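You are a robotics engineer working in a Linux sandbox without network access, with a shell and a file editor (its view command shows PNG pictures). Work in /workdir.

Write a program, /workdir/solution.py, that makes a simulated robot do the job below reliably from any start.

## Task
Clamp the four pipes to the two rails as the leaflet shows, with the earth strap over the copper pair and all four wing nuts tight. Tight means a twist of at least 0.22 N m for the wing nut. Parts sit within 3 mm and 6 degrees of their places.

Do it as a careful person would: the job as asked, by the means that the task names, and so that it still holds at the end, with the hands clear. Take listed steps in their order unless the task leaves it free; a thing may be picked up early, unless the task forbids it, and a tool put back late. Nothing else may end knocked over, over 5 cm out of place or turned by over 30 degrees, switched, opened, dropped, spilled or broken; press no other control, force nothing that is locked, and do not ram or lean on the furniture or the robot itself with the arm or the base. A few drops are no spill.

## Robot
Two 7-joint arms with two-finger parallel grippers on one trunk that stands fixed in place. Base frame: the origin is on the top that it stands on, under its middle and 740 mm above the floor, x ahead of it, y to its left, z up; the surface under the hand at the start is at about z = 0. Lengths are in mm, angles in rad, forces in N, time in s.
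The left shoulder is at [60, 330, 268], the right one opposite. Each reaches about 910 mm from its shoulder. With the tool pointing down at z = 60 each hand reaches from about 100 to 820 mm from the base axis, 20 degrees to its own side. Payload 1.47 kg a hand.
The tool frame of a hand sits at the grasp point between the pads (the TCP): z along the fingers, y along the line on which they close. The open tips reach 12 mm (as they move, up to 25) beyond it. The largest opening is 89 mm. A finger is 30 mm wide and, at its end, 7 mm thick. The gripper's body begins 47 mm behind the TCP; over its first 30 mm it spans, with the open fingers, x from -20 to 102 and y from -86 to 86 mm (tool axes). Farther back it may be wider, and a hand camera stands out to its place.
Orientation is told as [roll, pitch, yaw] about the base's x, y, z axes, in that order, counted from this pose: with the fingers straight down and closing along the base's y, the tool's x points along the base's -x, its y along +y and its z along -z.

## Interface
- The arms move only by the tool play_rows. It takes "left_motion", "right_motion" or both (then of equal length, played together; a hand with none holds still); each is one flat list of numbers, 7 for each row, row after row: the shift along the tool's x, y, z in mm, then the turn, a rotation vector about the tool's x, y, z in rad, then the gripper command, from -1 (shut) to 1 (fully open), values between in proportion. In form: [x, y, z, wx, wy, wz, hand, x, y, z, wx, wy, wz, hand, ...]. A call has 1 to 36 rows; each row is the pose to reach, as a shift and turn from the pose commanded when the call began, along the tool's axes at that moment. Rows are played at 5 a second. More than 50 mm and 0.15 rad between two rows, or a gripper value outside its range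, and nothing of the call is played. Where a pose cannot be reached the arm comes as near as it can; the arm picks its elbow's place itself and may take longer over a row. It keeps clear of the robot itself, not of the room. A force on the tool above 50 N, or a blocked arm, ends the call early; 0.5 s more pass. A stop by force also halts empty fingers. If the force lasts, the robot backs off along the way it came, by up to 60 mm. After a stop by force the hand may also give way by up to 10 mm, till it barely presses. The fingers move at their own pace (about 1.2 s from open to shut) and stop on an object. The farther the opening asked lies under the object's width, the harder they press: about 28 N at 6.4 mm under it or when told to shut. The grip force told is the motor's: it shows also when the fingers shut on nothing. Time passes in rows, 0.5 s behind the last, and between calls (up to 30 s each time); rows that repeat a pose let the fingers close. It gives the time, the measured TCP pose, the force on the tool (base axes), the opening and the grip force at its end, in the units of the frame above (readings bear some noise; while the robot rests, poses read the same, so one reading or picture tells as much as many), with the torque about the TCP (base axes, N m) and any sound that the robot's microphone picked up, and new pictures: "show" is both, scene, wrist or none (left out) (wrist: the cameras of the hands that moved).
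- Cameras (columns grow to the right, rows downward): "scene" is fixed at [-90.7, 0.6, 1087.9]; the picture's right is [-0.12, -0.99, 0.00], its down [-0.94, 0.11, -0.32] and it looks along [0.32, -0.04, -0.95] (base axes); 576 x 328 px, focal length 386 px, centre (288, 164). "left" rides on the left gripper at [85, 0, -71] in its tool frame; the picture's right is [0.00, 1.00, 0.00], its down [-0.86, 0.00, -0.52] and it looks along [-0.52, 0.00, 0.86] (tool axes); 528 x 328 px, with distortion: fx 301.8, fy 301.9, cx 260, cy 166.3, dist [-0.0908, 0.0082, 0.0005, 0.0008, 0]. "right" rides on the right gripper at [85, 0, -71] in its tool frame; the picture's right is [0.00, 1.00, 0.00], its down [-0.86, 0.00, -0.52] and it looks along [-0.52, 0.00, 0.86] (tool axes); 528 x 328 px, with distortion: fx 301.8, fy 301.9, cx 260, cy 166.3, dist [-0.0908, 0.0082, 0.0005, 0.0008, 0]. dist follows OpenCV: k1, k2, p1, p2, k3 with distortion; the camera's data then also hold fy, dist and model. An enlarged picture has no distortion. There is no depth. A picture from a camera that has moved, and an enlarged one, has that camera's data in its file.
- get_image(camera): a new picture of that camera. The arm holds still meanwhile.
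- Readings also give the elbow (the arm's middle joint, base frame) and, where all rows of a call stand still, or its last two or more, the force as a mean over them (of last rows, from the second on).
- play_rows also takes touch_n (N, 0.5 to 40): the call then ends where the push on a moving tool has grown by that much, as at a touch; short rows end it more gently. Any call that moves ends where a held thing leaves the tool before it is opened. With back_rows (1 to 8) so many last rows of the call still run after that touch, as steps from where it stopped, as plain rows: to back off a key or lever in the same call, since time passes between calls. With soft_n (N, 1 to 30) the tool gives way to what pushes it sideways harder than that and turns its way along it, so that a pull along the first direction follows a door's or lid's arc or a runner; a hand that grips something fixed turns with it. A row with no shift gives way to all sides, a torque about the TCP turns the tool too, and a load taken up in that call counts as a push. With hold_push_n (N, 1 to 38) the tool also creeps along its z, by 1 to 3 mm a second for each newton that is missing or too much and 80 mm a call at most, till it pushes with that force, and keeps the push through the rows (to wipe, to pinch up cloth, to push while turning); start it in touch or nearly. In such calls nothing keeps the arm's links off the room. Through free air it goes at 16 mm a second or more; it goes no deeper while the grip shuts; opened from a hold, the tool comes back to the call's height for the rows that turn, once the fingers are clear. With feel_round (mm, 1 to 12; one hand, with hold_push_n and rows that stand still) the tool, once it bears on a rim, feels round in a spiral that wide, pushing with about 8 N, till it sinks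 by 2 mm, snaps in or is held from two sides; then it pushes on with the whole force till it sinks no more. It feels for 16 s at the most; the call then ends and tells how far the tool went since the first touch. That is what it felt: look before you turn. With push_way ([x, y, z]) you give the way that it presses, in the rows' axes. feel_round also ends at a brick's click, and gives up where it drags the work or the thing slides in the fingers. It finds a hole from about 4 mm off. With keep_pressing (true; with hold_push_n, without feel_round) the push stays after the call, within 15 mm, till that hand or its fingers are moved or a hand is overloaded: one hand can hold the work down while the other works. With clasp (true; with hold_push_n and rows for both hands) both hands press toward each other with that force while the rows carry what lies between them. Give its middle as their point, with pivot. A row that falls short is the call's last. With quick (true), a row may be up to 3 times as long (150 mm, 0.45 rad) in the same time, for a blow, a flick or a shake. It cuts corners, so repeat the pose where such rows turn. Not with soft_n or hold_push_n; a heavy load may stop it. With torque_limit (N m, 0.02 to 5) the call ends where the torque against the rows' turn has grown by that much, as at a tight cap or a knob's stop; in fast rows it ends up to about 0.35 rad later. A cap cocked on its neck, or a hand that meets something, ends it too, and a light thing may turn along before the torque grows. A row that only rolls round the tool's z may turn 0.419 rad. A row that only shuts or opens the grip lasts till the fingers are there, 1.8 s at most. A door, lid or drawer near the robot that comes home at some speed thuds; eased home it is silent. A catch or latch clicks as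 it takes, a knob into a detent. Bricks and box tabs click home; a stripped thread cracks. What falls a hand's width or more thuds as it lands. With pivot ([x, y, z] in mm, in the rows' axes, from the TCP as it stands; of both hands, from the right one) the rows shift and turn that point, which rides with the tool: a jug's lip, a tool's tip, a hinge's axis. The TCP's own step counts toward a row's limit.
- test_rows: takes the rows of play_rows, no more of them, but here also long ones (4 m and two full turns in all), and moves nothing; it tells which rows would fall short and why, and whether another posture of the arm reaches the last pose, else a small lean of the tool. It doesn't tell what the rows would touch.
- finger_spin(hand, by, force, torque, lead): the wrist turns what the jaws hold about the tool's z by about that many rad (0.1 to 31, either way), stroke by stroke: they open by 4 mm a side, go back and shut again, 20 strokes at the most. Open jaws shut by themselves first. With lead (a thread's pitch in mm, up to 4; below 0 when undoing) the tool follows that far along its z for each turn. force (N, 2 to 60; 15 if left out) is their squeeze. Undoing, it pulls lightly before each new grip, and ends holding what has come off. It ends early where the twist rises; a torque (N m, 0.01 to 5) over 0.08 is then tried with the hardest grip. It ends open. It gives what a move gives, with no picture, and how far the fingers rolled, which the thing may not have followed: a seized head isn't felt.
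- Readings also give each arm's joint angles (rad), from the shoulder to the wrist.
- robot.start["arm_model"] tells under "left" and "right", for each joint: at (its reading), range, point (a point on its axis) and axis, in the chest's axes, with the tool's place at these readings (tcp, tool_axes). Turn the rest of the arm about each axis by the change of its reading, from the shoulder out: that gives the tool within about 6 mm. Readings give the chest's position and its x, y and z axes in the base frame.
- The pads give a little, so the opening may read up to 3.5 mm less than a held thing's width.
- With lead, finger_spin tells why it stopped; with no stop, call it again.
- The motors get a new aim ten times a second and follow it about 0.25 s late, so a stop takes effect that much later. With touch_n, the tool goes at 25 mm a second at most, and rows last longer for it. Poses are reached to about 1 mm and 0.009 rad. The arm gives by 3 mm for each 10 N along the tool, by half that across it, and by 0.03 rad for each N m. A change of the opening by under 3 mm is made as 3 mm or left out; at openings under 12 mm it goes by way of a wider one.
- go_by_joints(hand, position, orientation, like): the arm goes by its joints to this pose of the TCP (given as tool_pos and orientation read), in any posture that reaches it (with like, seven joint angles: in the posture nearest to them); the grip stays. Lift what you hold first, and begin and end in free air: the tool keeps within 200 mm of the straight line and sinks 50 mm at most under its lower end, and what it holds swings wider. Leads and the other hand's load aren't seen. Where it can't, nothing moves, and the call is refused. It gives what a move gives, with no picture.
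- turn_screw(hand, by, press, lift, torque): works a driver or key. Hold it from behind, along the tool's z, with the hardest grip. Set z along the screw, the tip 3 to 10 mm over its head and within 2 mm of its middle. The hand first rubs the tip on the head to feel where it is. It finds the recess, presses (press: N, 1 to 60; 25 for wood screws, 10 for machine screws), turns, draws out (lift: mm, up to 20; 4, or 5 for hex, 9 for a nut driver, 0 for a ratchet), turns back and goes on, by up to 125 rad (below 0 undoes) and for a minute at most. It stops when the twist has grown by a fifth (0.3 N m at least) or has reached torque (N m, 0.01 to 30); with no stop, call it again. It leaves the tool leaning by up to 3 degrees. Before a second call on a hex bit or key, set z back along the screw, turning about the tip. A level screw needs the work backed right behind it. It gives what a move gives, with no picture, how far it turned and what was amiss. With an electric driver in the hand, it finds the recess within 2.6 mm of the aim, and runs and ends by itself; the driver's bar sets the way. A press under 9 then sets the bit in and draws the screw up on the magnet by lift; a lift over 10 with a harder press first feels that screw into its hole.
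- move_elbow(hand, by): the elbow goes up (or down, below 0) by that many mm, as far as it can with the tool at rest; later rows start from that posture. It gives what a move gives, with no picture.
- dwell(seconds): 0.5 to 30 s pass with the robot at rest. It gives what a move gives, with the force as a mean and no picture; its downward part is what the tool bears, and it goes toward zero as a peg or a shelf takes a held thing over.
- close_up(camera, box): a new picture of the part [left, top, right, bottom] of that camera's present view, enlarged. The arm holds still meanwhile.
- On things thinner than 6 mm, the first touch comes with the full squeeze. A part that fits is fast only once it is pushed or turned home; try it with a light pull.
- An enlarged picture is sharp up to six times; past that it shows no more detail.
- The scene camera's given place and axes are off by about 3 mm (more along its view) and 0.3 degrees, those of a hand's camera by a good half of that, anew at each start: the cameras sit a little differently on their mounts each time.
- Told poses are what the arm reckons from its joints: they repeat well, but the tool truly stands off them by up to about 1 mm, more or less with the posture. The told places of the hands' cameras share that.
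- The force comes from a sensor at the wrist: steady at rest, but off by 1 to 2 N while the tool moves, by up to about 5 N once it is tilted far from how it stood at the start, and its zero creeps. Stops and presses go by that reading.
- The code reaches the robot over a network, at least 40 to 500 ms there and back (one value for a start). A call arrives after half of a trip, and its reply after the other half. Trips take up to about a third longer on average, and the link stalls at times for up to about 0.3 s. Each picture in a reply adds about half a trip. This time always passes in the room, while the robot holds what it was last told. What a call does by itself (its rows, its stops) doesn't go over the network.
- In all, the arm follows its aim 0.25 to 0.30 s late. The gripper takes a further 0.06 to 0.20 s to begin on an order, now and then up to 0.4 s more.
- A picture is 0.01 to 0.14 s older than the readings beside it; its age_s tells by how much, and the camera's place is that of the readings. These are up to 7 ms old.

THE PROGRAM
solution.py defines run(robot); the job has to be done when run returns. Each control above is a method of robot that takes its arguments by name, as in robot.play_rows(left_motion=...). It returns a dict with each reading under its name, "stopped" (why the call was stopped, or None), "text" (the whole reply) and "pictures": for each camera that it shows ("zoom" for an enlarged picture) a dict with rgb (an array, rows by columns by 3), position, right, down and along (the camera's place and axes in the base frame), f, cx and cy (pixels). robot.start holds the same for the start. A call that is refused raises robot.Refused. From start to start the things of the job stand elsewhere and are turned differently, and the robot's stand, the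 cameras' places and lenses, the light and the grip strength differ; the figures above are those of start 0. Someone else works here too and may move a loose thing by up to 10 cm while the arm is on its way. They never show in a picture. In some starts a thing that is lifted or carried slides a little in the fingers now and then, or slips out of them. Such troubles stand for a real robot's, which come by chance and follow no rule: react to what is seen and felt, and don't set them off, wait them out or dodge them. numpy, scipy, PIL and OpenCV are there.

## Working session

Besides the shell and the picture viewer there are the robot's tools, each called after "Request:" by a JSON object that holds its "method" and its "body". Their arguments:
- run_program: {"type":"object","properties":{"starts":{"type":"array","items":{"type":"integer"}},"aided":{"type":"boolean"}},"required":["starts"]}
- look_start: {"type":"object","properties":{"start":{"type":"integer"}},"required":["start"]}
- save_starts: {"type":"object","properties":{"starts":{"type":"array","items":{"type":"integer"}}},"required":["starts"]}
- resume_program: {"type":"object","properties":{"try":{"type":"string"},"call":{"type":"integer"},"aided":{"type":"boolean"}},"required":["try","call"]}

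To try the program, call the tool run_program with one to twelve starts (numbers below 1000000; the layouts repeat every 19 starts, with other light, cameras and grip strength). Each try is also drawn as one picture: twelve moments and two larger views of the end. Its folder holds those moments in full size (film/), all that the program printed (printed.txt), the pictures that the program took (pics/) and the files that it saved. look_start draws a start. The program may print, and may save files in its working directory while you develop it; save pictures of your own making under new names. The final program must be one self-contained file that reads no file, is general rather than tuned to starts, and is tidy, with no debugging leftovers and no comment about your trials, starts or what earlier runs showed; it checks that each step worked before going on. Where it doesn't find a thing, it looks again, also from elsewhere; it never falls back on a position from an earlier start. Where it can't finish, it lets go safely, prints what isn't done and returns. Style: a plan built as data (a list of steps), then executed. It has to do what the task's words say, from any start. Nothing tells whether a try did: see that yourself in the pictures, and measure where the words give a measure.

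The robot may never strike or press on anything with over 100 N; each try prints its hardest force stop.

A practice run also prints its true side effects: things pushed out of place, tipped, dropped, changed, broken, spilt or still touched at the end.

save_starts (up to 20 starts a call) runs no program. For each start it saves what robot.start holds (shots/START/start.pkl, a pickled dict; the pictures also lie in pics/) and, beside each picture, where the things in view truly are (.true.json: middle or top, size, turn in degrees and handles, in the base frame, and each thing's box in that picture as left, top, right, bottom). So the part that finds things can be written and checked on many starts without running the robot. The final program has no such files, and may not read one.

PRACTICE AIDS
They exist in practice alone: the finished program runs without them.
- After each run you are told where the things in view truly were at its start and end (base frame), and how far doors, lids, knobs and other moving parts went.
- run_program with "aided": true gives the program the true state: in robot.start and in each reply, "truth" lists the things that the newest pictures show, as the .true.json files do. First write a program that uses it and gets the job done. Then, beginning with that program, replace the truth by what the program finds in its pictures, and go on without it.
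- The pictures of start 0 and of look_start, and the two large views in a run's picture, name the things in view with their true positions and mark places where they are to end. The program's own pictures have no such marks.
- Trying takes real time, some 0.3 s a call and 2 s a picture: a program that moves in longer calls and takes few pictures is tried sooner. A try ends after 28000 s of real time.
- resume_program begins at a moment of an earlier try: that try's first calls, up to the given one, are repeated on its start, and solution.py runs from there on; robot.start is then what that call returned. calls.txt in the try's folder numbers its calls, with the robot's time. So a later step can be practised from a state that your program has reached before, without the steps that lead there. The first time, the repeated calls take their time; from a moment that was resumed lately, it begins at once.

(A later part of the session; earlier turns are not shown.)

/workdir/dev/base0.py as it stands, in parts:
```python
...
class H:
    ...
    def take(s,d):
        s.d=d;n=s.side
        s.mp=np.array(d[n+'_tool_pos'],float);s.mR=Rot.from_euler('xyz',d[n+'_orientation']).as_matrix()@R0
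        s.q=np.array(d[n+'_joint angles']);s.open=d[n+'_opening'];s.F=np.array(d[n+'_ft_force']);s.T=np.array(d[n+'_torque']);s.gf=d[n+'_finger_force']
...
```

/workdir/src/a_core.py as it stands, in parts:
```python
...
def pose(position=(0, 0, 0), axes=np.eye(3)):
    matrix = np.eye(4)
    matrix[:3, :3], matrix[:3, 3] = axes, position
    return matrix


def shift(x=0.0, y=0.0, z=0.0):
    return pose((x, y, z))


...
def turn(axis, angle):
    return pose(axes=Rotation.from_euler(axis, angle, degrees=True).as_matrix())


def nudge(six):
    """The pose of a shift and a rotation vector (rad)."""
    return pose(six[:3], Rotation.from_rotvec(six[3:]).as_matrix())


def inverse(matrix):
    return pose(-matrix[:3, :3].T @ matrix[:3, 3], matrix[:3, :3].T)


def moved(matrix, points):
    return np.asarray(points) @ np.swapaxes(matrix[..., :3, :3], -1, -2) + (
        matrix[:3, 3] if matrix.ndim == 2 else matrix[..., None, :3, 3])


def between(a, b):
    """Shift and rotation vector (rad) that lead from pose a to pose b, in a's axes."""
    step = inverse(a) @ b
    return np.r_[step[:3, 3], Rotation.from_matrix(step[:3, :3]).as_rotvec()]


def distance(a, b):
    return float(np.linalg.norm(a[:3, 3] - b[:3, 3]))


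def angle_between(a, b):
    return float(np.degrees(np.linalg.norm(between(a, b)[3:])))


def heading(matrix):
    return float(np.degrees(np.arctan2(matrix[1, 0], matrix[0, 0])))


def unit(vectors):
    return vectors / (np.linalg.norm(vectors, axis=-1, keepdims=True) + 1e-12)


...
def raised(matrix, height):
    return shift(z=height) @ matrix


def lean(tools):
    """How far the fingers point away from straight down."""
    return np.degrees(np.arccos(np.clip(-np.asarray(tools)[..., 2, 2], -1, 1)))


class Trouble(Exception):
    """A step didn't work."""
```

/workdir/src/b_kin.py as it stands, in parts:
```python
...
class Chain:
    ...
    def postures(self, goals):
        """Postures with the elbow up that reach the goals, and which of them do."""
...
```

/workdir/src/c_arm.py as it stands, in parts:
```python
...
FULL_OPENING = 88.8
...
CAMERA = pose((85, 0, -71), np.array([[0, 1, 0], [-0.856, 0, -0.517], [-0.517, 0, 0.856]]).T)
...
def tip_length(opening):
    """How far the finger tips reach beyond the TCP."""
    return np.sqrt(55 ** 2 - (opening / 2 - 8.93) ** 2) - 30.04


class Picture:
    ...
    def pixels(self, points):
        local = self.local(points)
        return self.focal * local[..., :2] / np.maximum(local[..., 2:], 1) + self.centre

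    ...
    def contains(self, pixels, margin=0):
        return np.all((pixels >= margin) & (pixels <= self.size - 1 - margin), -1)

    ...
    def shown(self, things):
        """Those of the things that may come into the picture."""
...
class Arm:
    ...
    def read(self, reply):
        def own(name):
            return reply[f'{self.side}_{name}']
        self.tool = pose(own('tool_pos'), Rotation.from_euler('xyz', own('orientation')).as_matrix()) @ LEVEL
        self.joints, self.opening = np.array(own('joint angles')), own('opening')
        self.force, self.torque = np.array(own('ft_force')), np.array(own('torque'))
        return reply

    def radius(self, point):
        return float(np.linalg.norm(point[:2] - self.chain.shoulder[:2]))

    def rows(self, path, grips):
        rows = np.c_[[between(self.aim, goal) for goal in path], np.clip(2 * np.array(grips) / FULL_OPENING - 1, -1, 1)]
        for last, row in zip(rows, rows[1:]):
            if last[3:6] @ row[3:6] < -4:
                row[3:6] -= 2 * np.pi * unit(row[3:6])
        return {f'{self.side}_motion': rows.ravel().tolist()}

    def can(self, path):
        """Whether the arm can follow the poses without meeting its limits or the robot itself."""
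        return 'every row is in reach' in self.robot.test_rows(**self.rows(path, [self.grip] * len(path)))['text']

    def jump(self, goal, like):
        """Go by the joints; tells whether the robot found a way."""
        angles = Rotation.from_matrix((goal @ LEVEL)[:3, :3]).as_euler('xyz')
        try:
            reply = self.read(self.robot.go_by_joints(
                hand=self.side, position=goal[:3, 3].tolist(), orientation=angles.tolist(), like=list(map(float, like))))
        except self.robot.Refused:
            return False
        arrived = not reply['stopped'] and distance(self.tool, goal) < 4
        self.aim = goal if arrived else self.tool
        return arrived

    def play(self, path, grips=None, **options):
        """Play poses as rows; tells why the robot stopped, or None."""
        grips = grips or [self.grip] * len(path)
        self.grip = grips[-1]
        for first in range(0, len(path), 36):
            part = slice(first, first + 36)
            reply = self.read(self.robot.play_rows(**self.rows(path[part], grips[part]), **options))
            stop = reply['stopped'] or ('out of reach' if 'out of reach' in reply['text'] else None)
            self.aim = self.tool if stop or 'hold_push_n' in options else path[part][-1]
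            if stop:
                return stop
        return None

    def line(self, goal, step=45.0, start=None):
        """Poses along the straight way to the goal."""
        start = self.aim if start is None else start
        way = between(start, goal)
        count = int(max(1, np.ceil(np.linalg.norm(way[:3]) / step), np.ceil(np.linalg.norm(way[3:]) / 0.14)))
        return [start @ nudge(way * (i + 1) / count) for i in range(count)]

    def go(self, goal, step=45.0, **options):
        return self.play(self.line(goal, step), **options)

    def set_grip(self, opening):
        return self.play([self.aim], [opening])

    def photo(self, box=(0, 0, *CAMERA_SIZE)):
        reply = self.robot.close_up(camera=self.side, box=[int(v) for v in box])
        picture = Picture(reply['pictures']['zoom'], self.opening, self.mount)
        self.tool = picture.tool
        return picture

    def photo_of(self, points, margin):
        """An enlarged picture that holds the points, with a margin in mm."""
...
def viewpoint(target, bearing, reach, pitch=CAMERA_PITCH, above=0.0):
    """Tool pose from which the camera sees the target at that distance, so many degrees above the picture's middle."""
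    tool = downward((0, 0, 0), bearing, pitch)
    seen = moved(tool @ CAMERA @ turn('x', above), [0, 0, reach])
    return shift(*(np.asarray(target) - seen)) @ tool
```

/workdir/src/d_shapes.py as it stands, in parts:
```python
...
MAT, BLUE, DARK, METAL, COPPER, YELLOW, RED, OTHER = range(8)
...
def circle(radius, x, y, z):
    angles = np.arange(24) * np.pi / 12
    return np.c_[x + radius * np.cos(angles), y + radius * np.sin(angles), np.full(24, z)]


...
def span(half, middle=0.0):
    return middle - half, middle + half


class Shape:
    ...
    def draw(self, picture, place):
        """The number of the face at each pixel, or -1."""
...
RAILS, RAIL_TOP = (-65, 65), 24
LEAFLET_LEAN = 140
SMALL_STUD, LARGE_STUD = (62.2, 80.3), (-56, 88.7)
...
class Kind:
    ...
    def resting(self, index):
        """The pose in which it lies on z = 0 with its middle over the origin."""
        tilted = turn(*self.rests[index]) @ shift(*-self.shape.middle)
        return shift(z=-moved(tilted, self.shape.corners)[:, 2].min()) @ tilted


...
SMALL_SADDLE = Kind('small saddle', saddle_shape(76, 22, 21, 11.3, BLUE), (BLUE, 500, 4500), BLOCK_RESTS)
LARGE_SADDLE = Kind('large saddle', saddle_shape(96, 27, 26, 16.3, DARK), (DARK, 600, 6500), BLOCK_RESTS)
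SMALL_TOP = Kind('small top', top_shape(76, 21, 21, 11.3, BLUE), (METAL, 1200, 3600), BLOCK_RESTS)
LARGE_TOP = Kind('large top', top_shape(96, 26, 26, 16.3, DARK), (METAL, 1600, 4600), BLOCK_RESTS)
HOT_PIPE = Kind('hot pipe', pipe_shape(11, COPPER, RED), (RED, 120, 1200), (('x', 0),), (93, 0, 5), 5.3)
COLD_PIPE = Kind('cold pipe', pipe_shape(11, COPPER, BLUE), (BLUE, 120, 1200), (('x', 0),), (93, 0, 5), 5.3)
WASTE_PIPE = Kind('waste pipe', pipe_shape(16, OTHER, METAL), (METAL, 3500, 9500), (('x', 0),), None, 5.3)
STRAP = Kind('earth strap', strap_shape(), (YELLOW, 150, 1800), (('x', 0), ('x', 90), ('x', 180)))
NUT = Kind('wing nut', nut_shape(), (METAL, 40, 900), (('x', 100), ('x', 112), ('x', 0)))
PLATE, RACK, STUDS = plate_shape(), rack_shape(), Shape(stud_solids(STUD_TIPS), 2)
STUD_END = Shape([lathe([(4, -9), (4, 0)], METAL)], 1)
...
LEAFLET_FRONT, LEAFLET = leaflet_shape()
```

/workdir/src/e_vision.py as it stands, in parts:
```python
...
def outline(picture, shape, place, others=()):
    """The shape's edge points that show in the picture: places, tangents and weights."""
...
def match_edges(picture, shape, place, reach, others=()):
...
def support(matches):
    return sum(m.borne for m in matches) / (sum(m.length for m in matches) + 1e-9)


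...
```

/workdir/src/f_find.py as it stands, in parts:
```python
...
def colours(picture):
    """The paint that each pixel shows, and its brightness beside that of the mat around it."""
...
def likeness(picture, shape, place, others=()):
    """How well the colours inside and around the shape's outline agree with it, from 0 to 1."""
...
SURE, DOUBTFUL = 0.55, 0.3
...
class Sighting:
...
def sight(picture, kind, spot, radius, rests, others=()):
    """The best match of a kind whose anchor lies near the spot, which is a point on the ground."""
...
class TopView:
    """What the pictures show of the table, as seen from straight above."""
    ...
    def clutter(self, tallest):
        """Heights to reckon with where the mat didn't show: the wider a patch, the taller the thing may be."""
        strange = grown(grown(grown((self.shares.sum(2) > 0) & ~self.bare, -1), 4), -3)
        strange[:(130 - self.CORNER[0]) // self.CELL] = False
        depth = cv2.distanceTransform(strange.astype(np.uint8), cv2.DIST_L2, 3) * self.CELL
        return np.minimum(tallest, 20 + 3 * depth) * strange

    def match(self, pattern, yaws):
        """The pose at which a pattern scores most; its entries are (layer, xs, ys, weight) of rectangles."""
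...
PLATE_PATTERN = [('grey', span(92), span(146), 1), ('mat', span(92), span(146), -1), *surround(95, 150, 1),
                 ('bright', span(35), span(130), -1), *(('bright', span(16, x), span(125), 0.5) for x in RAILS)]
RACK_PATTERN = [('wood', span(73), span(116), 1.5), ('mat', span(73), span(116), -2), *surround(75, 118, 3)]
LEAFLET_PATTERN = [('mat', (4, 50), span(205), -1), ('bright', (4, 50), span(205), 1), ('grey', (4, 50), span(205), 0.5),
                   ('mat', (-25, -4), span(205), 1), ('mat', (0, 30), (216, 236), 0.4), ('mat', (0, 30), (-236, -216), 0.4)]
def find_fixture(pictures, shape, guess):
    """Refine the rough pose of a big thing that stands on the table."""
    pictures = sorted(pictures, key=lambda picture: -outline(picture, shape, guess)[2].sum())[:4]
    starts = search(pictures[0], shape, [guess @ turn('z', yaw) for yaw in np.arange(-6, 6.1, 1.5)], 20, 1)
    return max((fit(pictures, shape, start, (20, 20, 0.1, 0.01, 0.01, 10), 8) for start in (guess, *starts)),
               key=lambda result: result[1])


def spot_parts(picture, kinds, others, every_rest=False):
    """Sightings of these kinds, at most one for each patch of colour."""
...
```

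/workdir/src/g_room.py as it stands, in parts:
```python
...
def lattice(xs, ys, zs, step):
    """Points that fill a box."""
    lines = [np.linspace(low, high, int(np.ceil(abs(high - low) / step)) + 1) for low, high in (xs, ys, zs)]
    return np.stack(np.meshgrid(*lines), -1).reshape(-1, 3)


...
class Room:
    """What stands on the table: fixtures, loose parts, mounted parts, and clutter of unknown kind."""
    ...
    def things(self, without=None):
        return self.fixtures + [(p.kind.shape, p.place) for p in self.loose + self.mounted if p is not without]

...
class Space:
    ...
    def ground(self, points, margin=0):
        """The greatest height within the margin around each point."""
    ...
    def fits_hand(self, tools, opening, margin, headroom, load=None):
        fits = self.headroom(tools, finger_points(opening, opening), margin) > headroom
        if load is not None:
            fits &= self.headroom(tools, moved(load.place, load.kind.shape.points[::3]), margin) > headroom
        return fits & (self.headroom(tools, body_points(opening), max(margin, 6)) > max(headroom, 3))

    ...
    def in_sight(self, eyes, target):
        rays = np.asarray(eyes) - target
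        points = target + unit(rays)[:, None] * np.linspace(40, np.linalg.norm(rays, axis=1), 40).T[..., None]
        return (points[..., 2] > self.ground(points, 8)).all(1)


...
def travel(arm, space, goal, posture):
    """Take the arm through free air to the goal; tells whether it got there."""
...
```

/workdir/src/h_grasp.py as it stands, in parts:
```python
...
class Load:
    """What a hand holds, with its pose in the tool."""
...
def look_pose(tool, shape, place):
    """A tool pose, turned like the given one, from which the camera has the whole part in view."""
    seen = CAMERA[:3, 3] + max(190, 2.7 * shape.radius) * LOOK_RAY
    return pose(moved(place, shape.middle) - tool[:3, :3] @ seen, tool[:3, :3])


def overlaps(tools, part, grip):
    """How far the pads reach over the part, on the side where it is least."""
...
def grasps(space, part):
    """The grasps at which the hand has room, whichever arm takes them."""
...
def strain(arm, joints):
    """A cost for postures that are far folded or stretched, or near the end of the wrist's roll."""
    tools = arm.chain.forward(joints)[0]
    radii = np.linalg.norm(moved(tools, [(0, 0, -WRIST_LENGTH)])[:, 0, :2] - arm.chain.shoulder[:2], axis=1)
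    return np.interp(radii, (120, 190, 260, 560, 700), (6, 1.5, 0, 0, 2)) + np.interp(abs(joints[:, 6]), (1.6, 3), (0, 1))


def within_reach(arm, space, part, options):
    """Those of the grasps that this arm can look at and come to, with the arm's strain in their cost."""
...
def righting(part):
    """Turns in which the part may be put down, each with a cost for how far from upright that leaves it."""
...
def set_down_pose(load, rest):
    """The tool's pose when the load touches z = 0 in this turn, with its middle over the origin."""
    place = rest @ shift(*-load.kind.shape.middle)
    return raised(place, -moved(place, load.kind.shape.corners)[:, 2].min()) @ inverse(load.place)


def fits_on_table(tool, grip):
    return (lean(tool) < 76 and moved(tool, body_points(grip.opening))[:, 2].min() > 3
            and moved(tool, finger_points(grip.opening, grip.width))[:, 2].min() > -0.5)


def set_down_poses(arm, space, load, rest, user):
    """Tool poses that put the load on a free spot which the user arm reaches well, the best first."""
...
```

```bash
cd /workdir; python3 - <<'E'
def sub(f,a,b,n=1):
    s=open(f).read(); assert a in s,(f,a); open(f,'w').write(s.replace(a,b) if n==0 else s.replace(a,b,n))
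sub('src/a_core.py','''    """A step didn't work."""
''','''    """A step didn't work."""


class Missing(Trouble):
    """A part isn't where it should be."""

    def __init__(self, message, near):
        super().__init__(message)
        self.near = near
''')
sub('src/c_arm.py','''    def jump(self''','''    def could(self, goal):
        """Whether any posture of the arm reaches the pose."""
        text = self.robot.test_rows(**self.rows([goal], [self.grip]))['text']
        self.text = text
        return 'every row is in reach' in text or 'another posture' in text

    def check_load(self, stop):
        if self.load and (self.opening < 2 or 'left the tool' in (stop or '')):
            name, self.load = self.load.kind.name, None
            raise Missing(f'the {name} slipped out of the fingers', self.tool[:3, 3])

    def jump(self''')
sub('src/c_arm.py','''        self.aim = goal if arrived else self.tool
''','''        self.aim = goal if arrived else self.tool
        self.check_load(reply['stopped'])
''')
sub('src/c_arm.py','''            if stop:
                return stop
''','''            self.check_load(stop)
            if stop:
                return stop
''')
E
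cat > src/i_job.py <<'E'
# ---------------------------------------------------------------------------------------------
# Looking, fetching and putting down
# ---------------------------------------------------------------------------------------------

RELAY_COST = 4


class Workplace:
    """Both arms and what they know of the room."""

    def __init__(self, robot, kinds):
        self.arms = [Arm(robot, side) for side in ('left', 'right')]
        self.room = Room([arm.chain.shoulder for arm in self.arms])
        self.kinds, self.plates, self.refused = kinds, {}, []

    def wanted(self, kind):
        return self.kinds.count(kind) - sum(part.kind is kind for part in self.room.mounted)

    def send(self, arm, goal):
        (posture,), (able,) = arm.chain.postures(goal)
        return able and travel(arm, self.room.space(), goal, posture)

    def park(self, arm):
        if distance(arm.aim, arm.parking) > 20:
            self.send(arm, arm.parking)

    def make_way(self, arm):
        for other in self.arms:
            if other is not arm:
                self.park(other)

    def move(self, arm, goal):
        """Take an arm to a pose in free air, with the other one out of the way; tells whether it got there."""
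        self.make_way(arm)
        return self.send(arm, goal)

    def view(self, arm, target, reach, bearing=None, pitch=25):
        """Bring the camera to where it sees the target, as near to that bearing and pitch as it can get."""
        space, choices = self.room.space(), np.array(list(product(range(0, 360, 20), (30, 15, 0, -15))))
        tools = np.array([viewpoint(target, turned, reach, tipped, above=8) for turned, tipped in choices])
        joints, able = space.reach(arm, tools, round(arm.opening), 16, 30)
        able &= space.in_sight((tools @ CAMERA)[:, :3, 3], target)
        costs = np.abs(choices[:, 1] - pitch) / 15 + strain(arm, joints) + (
            0.5 * np.abs(joints - arm.joints).sum(1) if bearing is None
            else np.abs((choices[:, 0] - bearing + 180) % 360 - 180) / 15)
        return any(self.move(arm, tools[i]) for i in [i for i in np.argsort(costs) if able[i]][:6])

    def sweep(self, depth):
        """Pictures of the whole table, taken along a line at this depth."""
        pictures = []
        for arm in self.arms[::-1]:
            shoulder = arm.chain.shoulder[1]
            for y in shoulder + np.sign(shoulder) * np.arange(-230, 571, 200):
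                outward = 90 * np.sign(y - shoulder)
                if any(self.move(arm, viewpoint((depth, y, 0), b, 450, 21, 10)) for b in (outward, -outward)):
                    pictures += [arm.photo(box) for box in ((0, 0, 330, 215), (198, 0, 528, 215))]
        return pictures

    def survey(self):
        """Find the plate, the rack, the leaflet and the loose parts."""
        for arm in self.arms:
            if arm.aim[2, 3] < 350:
                arm.go(raised(arm.aim, 350 - arm.aim[2, 3]))
        pictures = []
        for depth in (320, 400, 260):
            pictures += self.sweep(depth)
            table = TopView(pictures)
            (plate, _), (rack, _), (leaflet, _) = found = [
                find_fixture(pictures, shape, table.match(pattern, yaws)) for shape, pattern, yaws in (
                    (PLATE, PLATE_PATTERN, range(-90, 90, 5)), (RACK, RACK_PATTERN, range(-90, 90, 5)),
                    (LEAFLET_FRONT, LEAFLET_PATTERN, range(-45, 45, 3)))]
            if all(borne > least for (_, borne), least in zip(found, (0.55, 0.25, 0.35))):
                break
        else:
            raise Trouble("the plate, the rack and the leaflet didn't all show")
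        self.room.fixtures += [(RACK, rack), (LEAFLET, leaflet), (PLATE, plate)]
        for picture in pictures:
            self.take_in(picture, set(self.kinds))
        self.room.clutter = TopView(pictures, self.room.things()).clutter(TALLEST)
        for arm in self.arms[::-1]:
            self.calibrate(arm)

    def calibrate(self, arm):
        """Measure the plate, and how the arm's camera sits, from four sides."""
        plate, pictures = self.room.fixtures[-1][1], []
        middle = moved(plate, (0, 0, 30))
        if arm.radius(middle) > 760:
            return
        outward = np.degrees(np.arctan2(*(middle - arm.chain.shoulder)[1::-1]))
        for bearing, pitch, reach in ((-120, 10, 330), (-40, 25, 300), (40, 0, 330), (130, 15, 300)):
            if self.view(arm, middle, reach, outward + bearing, pitch):
                pictures.append(arm.photo((40, 0, 488, 278)))
        if len(pictures) < 3:
            return
        mount, plate, borne = calibrate(pictures, PLATE, plate)
        if borne > 0.6:
            plate = max((plate, plate @ turn('z', 180)),
                        key=lambda place: support([match_edges(picture, STUDS, place, 1) for picture in pictures]))
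            arm.mount, self.plates[arm], self.room.fixtures[-1] = mount, plate, (PLATE, plate)

    def take_in(self, picture, kinds, every_rest=False):
        """Bring the list of loose parts up to date with a picture."""
        room = self.room
        settled = picture.shown(room.fixtures + [(part.kind.shape, part.place) for part in room.mounted])
        for seen in sorted(spot_parts(picture, kinds, settled, every_rest), key=lambda part: -part.quality):
            rivals = [part for part in room.loose if np.linalg.norm(part.middle - seen.middle) < 18]
            if seen.quality > max([DOUBTFUL] + [part.quality for part in rivals]):
                room.loose = [part for part in room.loose if part not in rivals] + [seen]

    def search(self, kind, near):
        """Look for a part of this kind, first around where it may be and then all over the table."""
        def sure():
            return sum(part.kind is kind and part.quality > SURE for part in self.room.loose)
        before, plate = sure(), self.room.fixtures[-1][1]
        spots = sorted(lattice((90, 550), span(600, plate[1, 3]), (0, 0), 240), key=lambda s: np.linalg.norm(s - near))
        near = np.array([*near[:2], 0])
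        for spot, bearing in [(near, None), (near, 0), (near, 120), (near, 240), *((spot, None) for spot in spots)]:
            spot = spot + (0, 0, min(40, self.room.space().ground(spot)))
            for arm in sorted(self.arms, key=lambda arm: abs(arm.radius(spot) - 350)):
                if self.view(arm, spot, 330, bearing):
                    picture = arm.photo((40, 0, 488, 278))
                    self.room.loose = [part for part in self.room.loose if not vanished(picture, part)]
                    before = min(before, sure())
                    self.take_in(picture, {other for other in self.kinds if self.wanted(other)})
                    if sure() <= before:
                        self.take_in(picture, {kind}, every_rest=True)
                    break
            if sure() > before:
                return

    def inspect(self, arm, part):
        """Measure a loose part from close by."""
        kind, shape = part.kind, part.kind.shape
        picture = arm.photo_of(moved(part.place, shape.corners), 14)
        others = picture.shown(self.room.things(without=part))

        def refit(place, slack):
            place, borne = fit([picture], shape, place, slack, 4, others=others)
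            return Sighting(kind, place, borne * likeness(picture, shape, place, others))
        seen = refit(part.place, (4, 4, 0.3, 0.5, 0.5, 4))
        if seen.quality < 0.8 or kind is NUT:
            spot = moved(part.place, shape.middle if kind.anchor is None else kind.anchor)
            floor = max(0, moved(part.place, shape.corners)[:, 2].min())
            rival = sight(picture, kind, (*spot[:2], floor * (floor > 2)), 10, range(len(kind.rests)), others)
            seen = max(seen, refit(rival.place, (2, 2, 0.3, 0.5, 0.5, 2)), key=lambda option: option.quality)
        if seen.quality < SURE:
            self.room.loose.remove(part)
            raise Missing(f"the {kind.name} isn't where it was seen", part.middle)
        part.place, part.quality = seen.place, seen.quality

    def is_refused(self, arm, tool):
        return any(by is arm and distance(tool, other) < 12 and angle_between(tool, other) < 7
                   for by, other in self.refused)

    def seat_poses(self, arm, step, held, grip):
        """Tool poses at which the arm can mount what it holds, with their costs, the best first."""
        if arm not in self.plates:
            return []
        space, seat = self.room.space(), self.plates[arm] @ step.seat
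        tools = np.array([seat @ turn('z', yaw) @ inverse(held) for yaw in step.yaws])
        joints, able = space.reach(arm, tools, grip.width + RELEASE, 0, 0.5)
        able &= (lean(tools) < step.lean) & space.reach(arm, [raised(tool, 75) for tool in tools], grip.width, 6, 3)[1]
        costs = strain(arm, joints) + lean(tools) / 15
        if step.kind is NUT:
            costs += 2 * np.abs(joints[:, 6] - 2.3)
        return sorted(((costs[i], tools[i]) for i in np.flatnonzero(able) if not self.is_refused(arm, tools[i])),
                      key=lambda option: option[0])

    def best_grasp(self, step, part):
        """The cheapest way on with this part: straight to its seat, or by way of a free spot."""
        space = self.room.space(without=part)
        options = grasps(space, part)
        options = [option for arm in self.arms if arm.radius(part.middle) < 850
                   for option in within_reach(arm, space, part, options)]
        for option in options:
            option.cost += 1.5 * (not self.is_looking(option, part))
        best, rests = None, righting(part)
        for option in sorted(options, key=lambda option: option.cost):
            if best and option.cost >= best.cost:
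                break
            if self.is_refused(option.arm, option.tool):
                continue
            ways = [(RELAY_COST + cost + max(0, lean(tool) - 45) / 30, rest) for rest, cost in rests
                    for tool in [set_down_pose(Load(part.kind, option.held, option.grip), rest)]
                    if fits_on_table(tool, option.grip)]
            if lean(step.seat @ inverse(option.held)) < step.lean:
                ways += [(cost / 2, None) for cost, _ in self.seat_poses(option.arm, step, option.held, option.grip)[:1]]
            for cost, rest in ways:
                if not best or option.cost + cost < best.cost:
                    best = replace(option, cost=option.cost + cost, rest=rest)
        return best

    @staticmethod
    def is_looking(grasp, part):
        look = look_pose(grasp.tool, part.kind.shape, part.place)
        return distance(grasp.arm.aim, look) < 30 and angle_between(grasp.arm.aim, look) < 25

    def choose(self, step):
        """The part of the step's kind that is easiest to take."""
        for searched in (False, True):
            parts = sorted((part for part in self.room.loose if part.kind is step.kind), key=lambda part: -part.quality)
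            plans = [(self.best_grasp(step, part), part) for part in parts[:self.wanted(step.kind)]]
            plans = [(grasp.cost + 30 * (part.quality < SURE), part) for grasp, part in plans if grasp]
            if plans:
                return min(plans, key=lambda plan: plan[0])[1]
            if not searched:
                self.search(step.kind, self.room.fixtures[-1][1][:3, 3])
        raise Trouble(f'no {step.kind.name} is to be had')

    def approach(self, step, part):
        """Bring a hand to where it sees the part and can go on to grasp it."""
        measured = False
        for _ in range(40):
            grasp = self.best_grasp(step, part)
            if grasp is None:
                break
            arm = grasp.arm
            self.make_way(arm)
            if measured and self.is_looking(grasp, part):
                if arm.can(arm.line(grasp.tool)):
                    return grasp
            elif arm.could(grasp.tool) and self.move(arm, look_pose(grasp.tool, part.kind.shape, part.place)):
                self.inspect(arm, part)
                measured = True
                continue
            self.refused.append((arm, grasp.tool))
        raise Trouble(f'no hand gets at the {part.kind.name}')

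    def pick(self, part, grasp):
        arm, grip, tool = grasp.arm, grasp.grip, grasp.tool
        above = tool @ shift(z=-grip.bite - 30)
        arm.set_grip(grip.opening)
        arm.go(tool @ shift(z=-grip.bite - 18))
        on_floor = overlaps(tool[None], part, grip)[0] < 7 and part.kind is NUT
        arm.go(raised(tool, -4 * on_floor), 5, touch_n=2 if on_floor else 4)
        if arm.tool[2, 3] > tool[2, 3] + 3:
            arm.go(above)
            raise Trouble(f'the fingers met something on the way to the {part.kind.name}')
        if on_floor:
            arm.go(raised(arm.aim, 1.2))
        arm.set_grip(0)
        if not -3.6 < arm.opening - grip.width < 2.5 or arm.opening < 2:
            width = arm.opening
            arm.set_grip(grip.opening)
            arm.go(above)
            raise Trouble(f'the fingers shut on {width:.0f} mm instead of {grip.width:.0f} mm')
        self.room.loose.remove(part)
        arm.load = Load(part.kind, shift(*-between(tool, arm.tool)[:3] * (1, 0, 1)) @ grasp.held, grip)
        arm.go(above, 15)
        self.measure_load(arm)

    @staticmethod
    def measure_load(arm):
        """See how the load lies in the fingers, in which it may have slid or turned."""
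        load, shape = arm.load, arm.load.kind.shape
        picture = arm.photo_of(moved(arm.tool @ load.place, shape.corners), 8)

        def refit(slide):
            place, borne = fit([picture], shape, picture.tool @ slide @ load.place, (2, 0.3, 1, 0.3, 2, 0.3), 2.5,
                               picture.tool[:3, :3])
            return inverse(picture.tool) @ place, borne
        held, borne = refit(np.eye(4))
        if borne < 0.75:
            pads = shift(z=tip_length(load.grip.width) - 5)
            rival, better = max((refit(shift(x, 0, z) @ pads @ turn('y', tilt) @ inverse(pads))
                                 for x, z, tilt in product((-4, 0, 4), (0, 4), (-16, -8, 0, 8, 16))), key=lambda r: r[1])
            if better > borne + 0.1:
                held, borne = rival, better
        if borne > 0.45:
            load.place = held
        return borne

    @staticmethod
    def let_go(arm, spare):
        """Open the fingers and draw the hand off; gives the part as it was left."""
        load, arm.load = arm.load, None
        part = Sighting(load.kind, arm.tool @ load.place, SURE + 0.1)
        arm.set_grip(min(FULL_OPENING, arm.opening + spare))
        arm.go(raised(arm.aim, 50), 25)
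        return part

    def set_down(self, arm, rest, user):
        """Put the load on a free spot of the table, for the user arm to take it from there."""
        for tool in set_down_poses(arm, self.room.space(), arm.load, rest, user)[:10]:
            if not (self.move(arm, raised(tool, 45)) and arm.can(arm.line(tool))):
                continue
            arm.go(raised(tool, 35))
            arm.go(raised(tool, -8), 3, touch_n=3)
            if arm.tool[2, 3] < tool[2, 3] + 8:
                part = self.let_go(arm, 16)
                part.place = settled(part.kind, part.place)
                self.room.loose.append(part)
                return
            arm.go(raised(tool, 60))
        raise Trouble(f'there is no room to put the {arm.load.kind.name} down')


# ---------------------------------------------------------------------------------------------
# Mounting
# ---------------------------------------------------------------------------------------------

RELEASE, THREAD_PITCH, TIGHT = 7, 1.25, 0.45
GROPES = [(0, 0), (0, 0), *((r * np.cos(a), r * np.sin(a)) for r in (1.6, 3) for a in np.arange(6) * np.pi / 3)]


def hover(place, arm, step, height):
    """Bring the load to this height over its seat; gives the seat, turned as the load is."""
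    for _, tool in place.seat_poses(arm, step, arm.load.place, arm.load.grip)[:4]:
        if arm.could(tool) and place.move(arm, raised(tool, height)) and arm.can(arm.line(tool)):
            return tool @ arm.load.place
        place.refused.append((arm, tool))
    raise Trouble(f"the {arm.side} hand doesn't get to the seat")


def sight_studs(place, arm, step, seat):
    """The seat, moved to where the camera sees the studs."""
    tips, tool = moved(place.plates[arm], step.studs), seat @ inverse(arm.load.place)
    toward = unit(tool[:3, 0] * (1, 1, 0))
    shifts = []
    for tip in tips:
        eye = tip + toward * (22 + 2 * lean(tool) * np.sign(tool[2, 0]) * -1.2)
        view = shift(*(eye - (tool @ CAMERA)[:3, 3]) * (1, 1, 0)) @ raised(tool, step.entry + 25)
        if not (place.room.space().fits_hand(view, arm.load.grip.width, 6, 6) and arm.can(arm.line(view))):
            continue
        arm.go(view)
        picture = arm.photo_of(tip[None], 12)
        found, borne = fit([picture], STUD_END, shift(*tip), (2, 2, 0.01, 0.01, 0.01, 0.01), 2,
                           others=[(arm.load.kind.shape, picture.tool @ arm.load.place)])
        if borne > 0.5 and np.linalg.norm(found[:3, 3] - tip) < 3:
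            shifts.append(found[:3, 3] - tip)
    return shift(*np.mean(shifts, 0) * (1, 1, 0)) @ seat if shifts else seat


def line_up(arm, seat, height):
    """Come down to this height over the seat; gives the tool's goal, corrected by how far the arm is off."""
    tool = seat @ inverse(arm.load.place)
    arm.play(arm.line(raised(tool, height + 14)) + [raised(tool, height + h) for h in (7, 2, 0, 0)])
    return tool @ nudge(np.clip(between(arm.tool, arm.aim), -1.5, 1.5))


def over_seat(arm, seat):
    return (arm.tool @ arm.load.place)[2, 3] - seat[2, 3]


def press_home(arm, seat, tool):
    """Go down until the load sits, giving way to what holds it up from the side."""
    for push in (5, 7, 9, 12):
        if over_seat(arm, seat) < 1.5:
            return
        tool = shift(*np.clip(arm.force / 8, -1, 1) * (1, 1, 0)) @ tool
        arm.play(arm.line(raised(tool, -3), 4), touch_n=push)
    if over_seat(arm, seat) > 2.5:
        raise Trouble(f'the {arm.load.kind.name} stays {over_seat(arm, seat):.0f} mm over its seat')


def slip_on(place, arm, step):
    """Slip a saddle, a top or the strap over its studs."""
    seat = sight_studs(place, arm, step, hover(place, arm, step, step.entry + 40))
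    for grope in GROPES:
        place.measure_load(arm)
        tool = line_up(arm, shift(*grope) @ seat, step.entry + 4)
        arm.go(raised(tool, -3), 4, touch_n=4)
        if over_seat(arm, seat) < step.entry - 4.5:
            press_home(arm, seat, tool)
            return confirm(place, arm, step, seat)
        arm.go(raised(tool, step.entry + 18))
    raise Trouble(f"the {step.kind.name} doesn't go over its stud")


def lay_in(place, arm, step):
    """Lay a pipe in the grooves of its saddles."""
    seat = hover(place, arm, step, 75)
    place.measure_load(arm)
    tool = line_up(arm, seat, 38)
    arm.go(raised(tool, -3), 4, touch_n=4)
    press_home(arm, seat, tool)
    confirm(place, arm, step, seat)


def confirm(place, arm, step, seat):
    """Let go, and see whether the part sits."""
    shape, part = step.kind.shape, place.let_go(arm, RELEASE)
    place.room.loose.append(part)
    look = look_pose(arm.aim, shape, seat)
    if arm.can(arm.line(look)):
        arm.go(look)
    picture = arm.photo_of(moved(seat, shape.corners), 8)
    part.place, borne = fit([picture], shape, part.place, (2, 2, 1, 0.5, 0.5, 2), 3,
                            others=picture.shown(place.room.things(without=part)))
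    error = between(seat, part.place)
    if borne < 0.45 or np.linalg.norm(error[:3]) > 2.7 or np.degrees(np.linalg.norm(error[4:])) > 4.5:
        raise Trouble(f"the {step.kind.name} doesn't sit right")
    place.room.loose.remove(part)
    place.room.mounted.append(part)


def spun(tool, axis, angle, count, sinking=True):
    """Poses that turn the tool clockwise about an upright axis and follow the thread."""
    return [shift(*axis[:2], -THREAD_PITCH * a / 360 * sinking) @ turn('z', -a) @ shift(*-axis[:2]) @ tool
            for a in np.linspace(0, angle, count + 1)[1:]]


def start_thread(place, arm, step, seat):
    """Set the nut on its stud and turn it until the thread holds against a pull."""
    for grope in GROPES:
        tool = line_up(arm, shift(*grope) @ seat, step.entry + 4)
        arm.go(raised(tool, step.entry - 7), 1.5, touch_n=3)
        arm.play(spun(arm.aim, (arm.aim @ arm.load.place)[:3, 3], 270, 34, sinking=False), hold_push_n=5)
        height = over_seat(arm, seat)
        if height < step.entry and arm.go(raised(arm.aim, 5), 0.7, touch_n=8) and arm.force[2] < -1:
            return
        arm.go(raised(arm.aim, 18))
        arm.play(spun(arm.aim, arm.aim[:3, 3], -270, 15, sinking=False))
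        place.measure_load(arm)
    raise Trouble("the wing nut doesn't catch the thread")


def regrip(arm, angle):
    """Open, turn the hand by a multiple of half a turn, and take the wings again."""
    back = spun(arm.aim, arm.aim[:3, 3], angle, int(abs(angle) / 22.5), sinking=False)
    path = [arm.aim, *back, back[-1], back[-1]]
    if arm.play(path, [46] * (len(path) - 1) + [0]) or not 2 < arm.opening < 7:
        raise Trouble("the fingers don't get hold of the wings")


def screw_on(place, arm, step):
    """Start a wing nut on its stud, and turn it down until it is tight."""
    seat = sight_studs(place, arm, step, hover(place, arm, step, step.entry + 40))
    place.measure_load(arm)
    start_thread(place, arm, step, seat)
    load, arm.load = arm.load, None
    arm.go(shift(*(arm.tool @ load.place)[:3, 3] * (1, 1, 0) - arm.tool[:3, 3] * (1, 1, 0)) @ raised(arm.aim, -1.5))
    for _ in range(30):
        if arm.joints[6] < 0.3:
            regrip(arm, -180)
        idle = arm.torque[2]
        path = spun(arm.aim, arm.aim[:3, 3], 180, 10)
        if arm.play(path + path[-1:] * 2, torque_limit=0.15):
            for _ in range(25):
                if arm.torque[2] - idle > TIGHT or arm.joints[6] < -2.9:
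                    break
                arm.play(spun(arm.aim, arm.aim[:3, 3], 3, 1) * 2)
            if arm.torque[2] - idle > TIGHT:
                break
    else:
        raise Trouble("the wing nut doesn't get tight")
    arm.load = load
    place.room.mounted.append(place.let_go(arm, 20))
E
cat > src/j_plan.py <<'E'
# ---------------------------------------------------------------------------------------------
# The plan
# ---------------------------------------------------------------------------------------------

ATTEMPTS = 10


@dataclass
class Step:
    """A part to mount, with its seat and the tips of its studs in the plate's axes."""
    name: str
    kind: Kind
    mount: callable
    seat: np.ndarray
    studs: tuple = ()
    yaws: tuple = (0, 180)
    lean: float = 22

    @property
    def entry(self):
        """How far over its seat the part meets the studs."""
        return self.studs[0][2] - self.seat[2, 3]


def make_plan():
    """The steps in the leaflet's order."""
    saddles, pipes, tops, straps, nuts = [], [], [], [], []
    for saddle, top, (y, tip), offset, pair in ((SMALL_SADDLE, SMALL_TOP, SMALL_STUD, 21, (HOT_PIPE, COLD_PIPE)),
                                                (LARGE_SADDLE, LARGE_TOP, LARGE_STUD, 26, (WASTE_PIPE, WASTE_PIPE))):
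        axis = RAIL_TOP + saddle.shape.high[2] + 0.7
        face = axis + 0.7 + top.shape.high[2]
        studs = [(x, y, tip) for x in RAILS]
        for pipe, side, where in zip(pair, (1, -1), ('left', 'right')):
            pipes.append(Step(f'{pipe.name} in the {where} grooves', pipe, lay_in, shift(0, y + side * offset, axis)))
        if saddle is SMALL_SADDLE:
            straps.append(Step('earth strap over the copper pair', STRAP, slip_on, shift(0, y, face), studs))
            face += STRAP_THICKNESS
        for x, stud, rail in zip(RAILS, studs, ('near', 'far')):
            across = shift(x, y) @ turn('z', 90)
            saddles.append(Step(f'{saddle.name} on the {rail} rail', saddle, slip_on, raised(across, RAIL_TOP), [stud]))
            tops.append(Step(f'{top.name} on the {rail} rail', top, slip_on, raised(across, axis + 0.7), [stud]))
            nuts.append(Step(f'wing nut on the {rail} {top.name}', NUT, screw_on, shift(x, y, face), [stud],
                             yaws=range(0, 360, 15), lean=4))
    return saddles + pipes + tops + straps + nuts


def user_of(place, step):
    """The arm that is best placed for the step's seat."""
    return min(place.plates, key=lambda arm: abs(arm.radius(moved(place.plates[arm], step.seat[:3, 3])) - 450))


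def free_hands(place, step):
    """Put down whatever a hand still holds."""
    for arm in place.arms:
        if arm.load:
            arm.go(raised(arm.aim, max(0, 140 - arm.aim[2, 3])), 20)
            place.set_down(arm, pose(axes=(arm.aim @ arm.load.place)[:3, :3]), user_of(place, step))


def carry_out(place, step):
    """Do one step; after trouble look again and try anew."""
    missing = None
    for _ in range(ATTEMPTS):
        try:
            free_hands(place, step)
            if missing is not None:
                near, missing = missing, None
                place.search(step.kind, near)
            part = place.choose(step)
            grasp = place.approach(step, part)
            place.pick(part, grasp)
            if grasp.rest is None:
                return step.mount(place, grasp.arm, step)
            place.set_down(grasp.arm, grasp.rest, user_of(place, step))
        except Trouble as trouble:
            print(f'{step.name}: {trouble}')
            missing = trouble.near if isinstance(trouble, Missing) else None
    raise Trouble(f'gave up after {ATTEMPTS} attempts')


def run(robot):
    plan = make_plan()
    place = Workplace(robot, [step.kind for step in plan])
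    try:
        place.survey()
        while plan:
            carry_out(place, plan[0])
            print('done:', plan.pop(0).name)
    except Trouble as trouble:
        print(f'stopped: {trouble}')
        print('not done:', '; '.join(step.name for step in plan))
    for arm in place.arms:
        place.park(arm)
E
python3 - <<'E'
def sub(f,a,b,n=1):
    s=open(f).read(); assert a in s,(f,a); open(f,'w').write(s.replace(a,b) if n==0 else s.replace(a,b,n))
sub('/workdir/src/d_shapes.py','LEAFLET_LEAN = 140','LEAFLET_LEAN, STRAP_THICKNESS = 140, 2')
s=open('/workdir/src/f_find.py').read().rstrip()+'''


def vanished(picture, part):
    """Whether the picture shows the bare mat where the part was."""
    if not picture.contains(picture.pixels(part.middle), 10):
        return False
    drawn = part.kind.shape.draw(picture, part.place) >= 0
    return drawn.any() and (colours(picture)[drawn] == MAT).mean() > 0.75


def settled(kind, place):
    """The pose in which a part comes to rest on the table when it is let go in this one."""
    rests = [turn('x', flip) @ kind.resting(i) for i in range(len(kind.rests)) for flip in (0,)]
    rest = max(rests, key=lambda rest: rest[2, :3] @ place[2, :3])
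    if rest[2, :3] @ place[2, :3] < 0.8:
        return place
    spin = place[:3, :3] @ rest[:3, :3].T
    yaw = np.degrees(np.arctan2(spin[1, 0] - spin[0, 1], spin[0, 0] + spin[1, 1]))
    return shift(*moved(place, kind.shape.middle)[:2]) @ turn('z', yaw) @ rest


'''
open('/workdir/src/f_find.py','w').write(s)
E
cat > dev/log.py <<'E'


# ---- development instrumentation ----
import pickle, time as _time
np.set_printoptions(precision=1, suppress=True, linewidth=220)
_S = dict(clock=0, n=0, truth=[], last=None)
_print = print
_LOG = open('log.txt', 'w', buffering=1)
def L(*a): _print(f"[{_S['clock']:.0f}|{_S['n']}]", *a, file=_LOG)
def print(*a): L('PRINT', *a); (_print(*a) if not str(a[0]).startswith('done') else None)
def P(T): return f"{T[:3,3]} b{heading(T):.0f} l{lean(T):.0f}"
def six(v): return np.r_[v[:3], np.degrees(v[3:])]
class Spy:
    def __init__(s, r): s.r = r; s.start = r.start; s.Refused = r.Refused
    def __getattr__(s, n):
        def f(**k):
            _S['n'] += 1
            try: d = getattr(s.r, n)(**k)
            except s.Refused as e:
                L('   REFUSED', n, str(e)[:150]); raise
            _S['clock'] = d.get('clock', _S['clock']); _S['last'] = d
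            if d.get('truth'):
                t = d['truth']; _S['truth'] = t.get('things', t) if isinstance(t, dict) else t
            ex = [l for l in d['text'].split('\n') if l and not l.startswith(('left_', 'right_', 'clock', 'chest'))]
            if n == 'test_rows':
                if 'every row is' not in d['text']: L('   test', ' '.join(ex)[:300])
            elif n != 'close_up':
                side = k.get('hand') or ('left' if 'left_motion' in k else 'right')
                o = {a: b for a, b in k.items() if a in ('touch_n', 'hold_push_n', 'torque_limit')}
                ex = [e[:90] for e in ex if 'joints allow' not in e]
                if o or ex or VERBOSE: L('   ', n[:4], side[0], o or '', np.array(d[side+'_tool_pos']), 'F', np.array(d[side+'_ft_force']), 'Tz', d[side+'_torque'][2], 'w', d[side+'_opening'], 'q7', d[side+'_joint angles'][6], ex or '')
            return d
        return f
VERBOSE = False
_pics = []
def _wrap(owner, name, before=None, after=None):
    g = owner[name] if isinstance(owner, dict) else getattr(owner, name)
    static = not isinstance(owner, dict) and isinstance(owner.__dict__[name], staticmethod)
    def f(*a, **k):
        b = before(*a, **k) if before else None
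        r = g(*a, **k)
        if after: after(r, b, *a, **k)
        return r
    if isinstance(owner, dict): owner[name] = f
    else: setattr(owner, name, staticmethod(f) if static else f)
def _true(kind, p):
    c = [t for t in _S['truth'] if t['name'].split()[0] == kind.name.split()[0] and t['name'].split()[-1] == kind.name.split()[-1]]
    if not c: return ''
    t = min(c, key=lambda t: np.linalg.norm(p-t['centre'])); return f"true {p-t['centre']} y{t['yaw']} t{t['tilt']}"
def _shot(r, b, arm, *a, **k):
    _S['pic'] = r; _pics.append(dict(n=_S['n'], side=arm.side, pic=_S['last']['pictures']['zoom'], opening=arm.opening, mount=arm.mount, load=arm.load and (arm.load.kind.name, arm.load.place)))
def _draw(tag, shape, place, others=()):
    p = _S['pic']; im = p.rgb.copy()
    for u, v in p.pixels(outline(p, shape, place, others)[0]): cv2.circle(im, (int(u*8), int(v*8)), 6, (255, 0, 255), -1, cv2.LINE_AA, 3)
    _pics[-1].update(tag=tag, place=place); cv2.imwrite(f"v{_S['n']:04d}_{tag}.jpg", im[:, :, ::-1])
_wrap(Arm, 'photo', after=_shot)
_wrap(Workplace, 'calibrate', after=lambda r, b, s, arm: L('cal', arm.side, six(between(np.eye(4), arm.mount)), P(s.plates[arm]) if arm in s.plates else None))
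_wrap(Workplace, 'survey', after=lambda r, b, s: L('survey', '; '.join(f"{p.kind.name} {p.middle[:2].round()} {p.quality:.2f}" for p in sorted(s.room.loose, key=lambda p: (p.kind.name, -p.quality)))))
def _ins(r, b, s, arm, part): L('inspect', part.kind.name, part.middle, 'moved', part.middle-b, f'q{part.quality:.2f} up{part.place[2,2]:.2f}', _true(part.kind, part.middle)); _draw('insp', part.kind.shape, part.place)
_wrap(Workplace, 'inspect', lambda s, arm, part: part.middle, _ins)
_wrap(Workplace, 'pick', lambda s, part, g: L('PICK', part.kind.name, g.arm.side, 'w', g.grip.width, P(g.tool), f'cost {g.cost:.1f}', 'direct' if g.rest is None else f'relay {g.rest[2,:3]}'))
def _ml(r, b, arm): L('  load', six(between(b, arm.load.place)), f'borne {r:.2f} w{arm.opening}', _true(arm.load.kind, moved(arm.tool@arm.load.place, arm.load.kind.shape.middle))); _draw('load', arm.load.kind.shape, _S['pic'].tool@arm.load.place)
_wrap(Workplace, 'measure_load', lambda arm: arm.load.place, _ml)
_wrap(Workplace, 'search', lambda s, kind, near: L('SEARCH', kind.name, near), lambda r, b, s, kind, near: L('found', [(p.middle.round().tolist(), round(p.quality, 2), round(float(p.place[2,2]), 1)) for p in s.room.loose if p.kind is kind]))
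_wrap(Workplace, 'set_down', after=lambda r, b, s, arm, *a: L('SET DOWN', s.room.loose[-1].middle))
_wrap(Workplace, 'send', after=lambda r, b, s, arm, goal: r or L('  NO WAY', arm.side, P(goal)))
def _fit(r, b, pictures, shape, place, *a, **k):
    _S['fit'] = r
    if shape is STUD_END: L('  stud', r[0][:3,3]-place[:3,3], f'{r[1]:.2f}'); _draw('stud', shape, r[0])
_wrap(globals(), 'fit', after=_fit)
def _cf(r, b, place, arm, step, seat):
    p = place.room.mounted[-1]; L('  confirm', six(between(seat, p.place)), f"{_S['fit'][1]:.2f}", _true(p.kind, moved(seat, p.kind.shape.middle))); _draw('conf', p.kind.shape, p.place)
_wrap(globals(), 'confirm', lambda place, arm, step, seat: L(f'  seated {over_seat(arm, seat):.1f}', arm.force), _cf)
_wrap(globals(), 'line_up', after=lambda r, b, arm, seat, h: L('  lineup', six(between(arm.tool, arm.aim)), f'over {over_seat(arm, seat):.1f}'))
_run = run
def run(robot):
    try: _run(Spy(robot))
    finally:
        L('END cpu', _time.process_time()); _print('end', _S['clock'], _S['n'])
        if KEEP: pickle.dump(_pics, open('pics.pkl', 'wb'))
KEEP = True
E
cat > tmp/mk.sh <<'E'
#!/bin/bash
cd /workdir; for f in src/[a-z]_*.py; do python3 -c "import sys;print(open('$f').read().rstrip()+'\n\n')"; done | python3 -c "import sys;print(sys.stdin.read().rstrip())" > solution.py
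for f in "$@"; do cat dev/$f.py >> solution.py; done
python3 -c "compile(open('solution.py').read(),'s','exec')"; wc -l solution.py
E
chmod +x tmp/mk.sh; tmp/mk.sh log
```

```text
1900 solution.py
```

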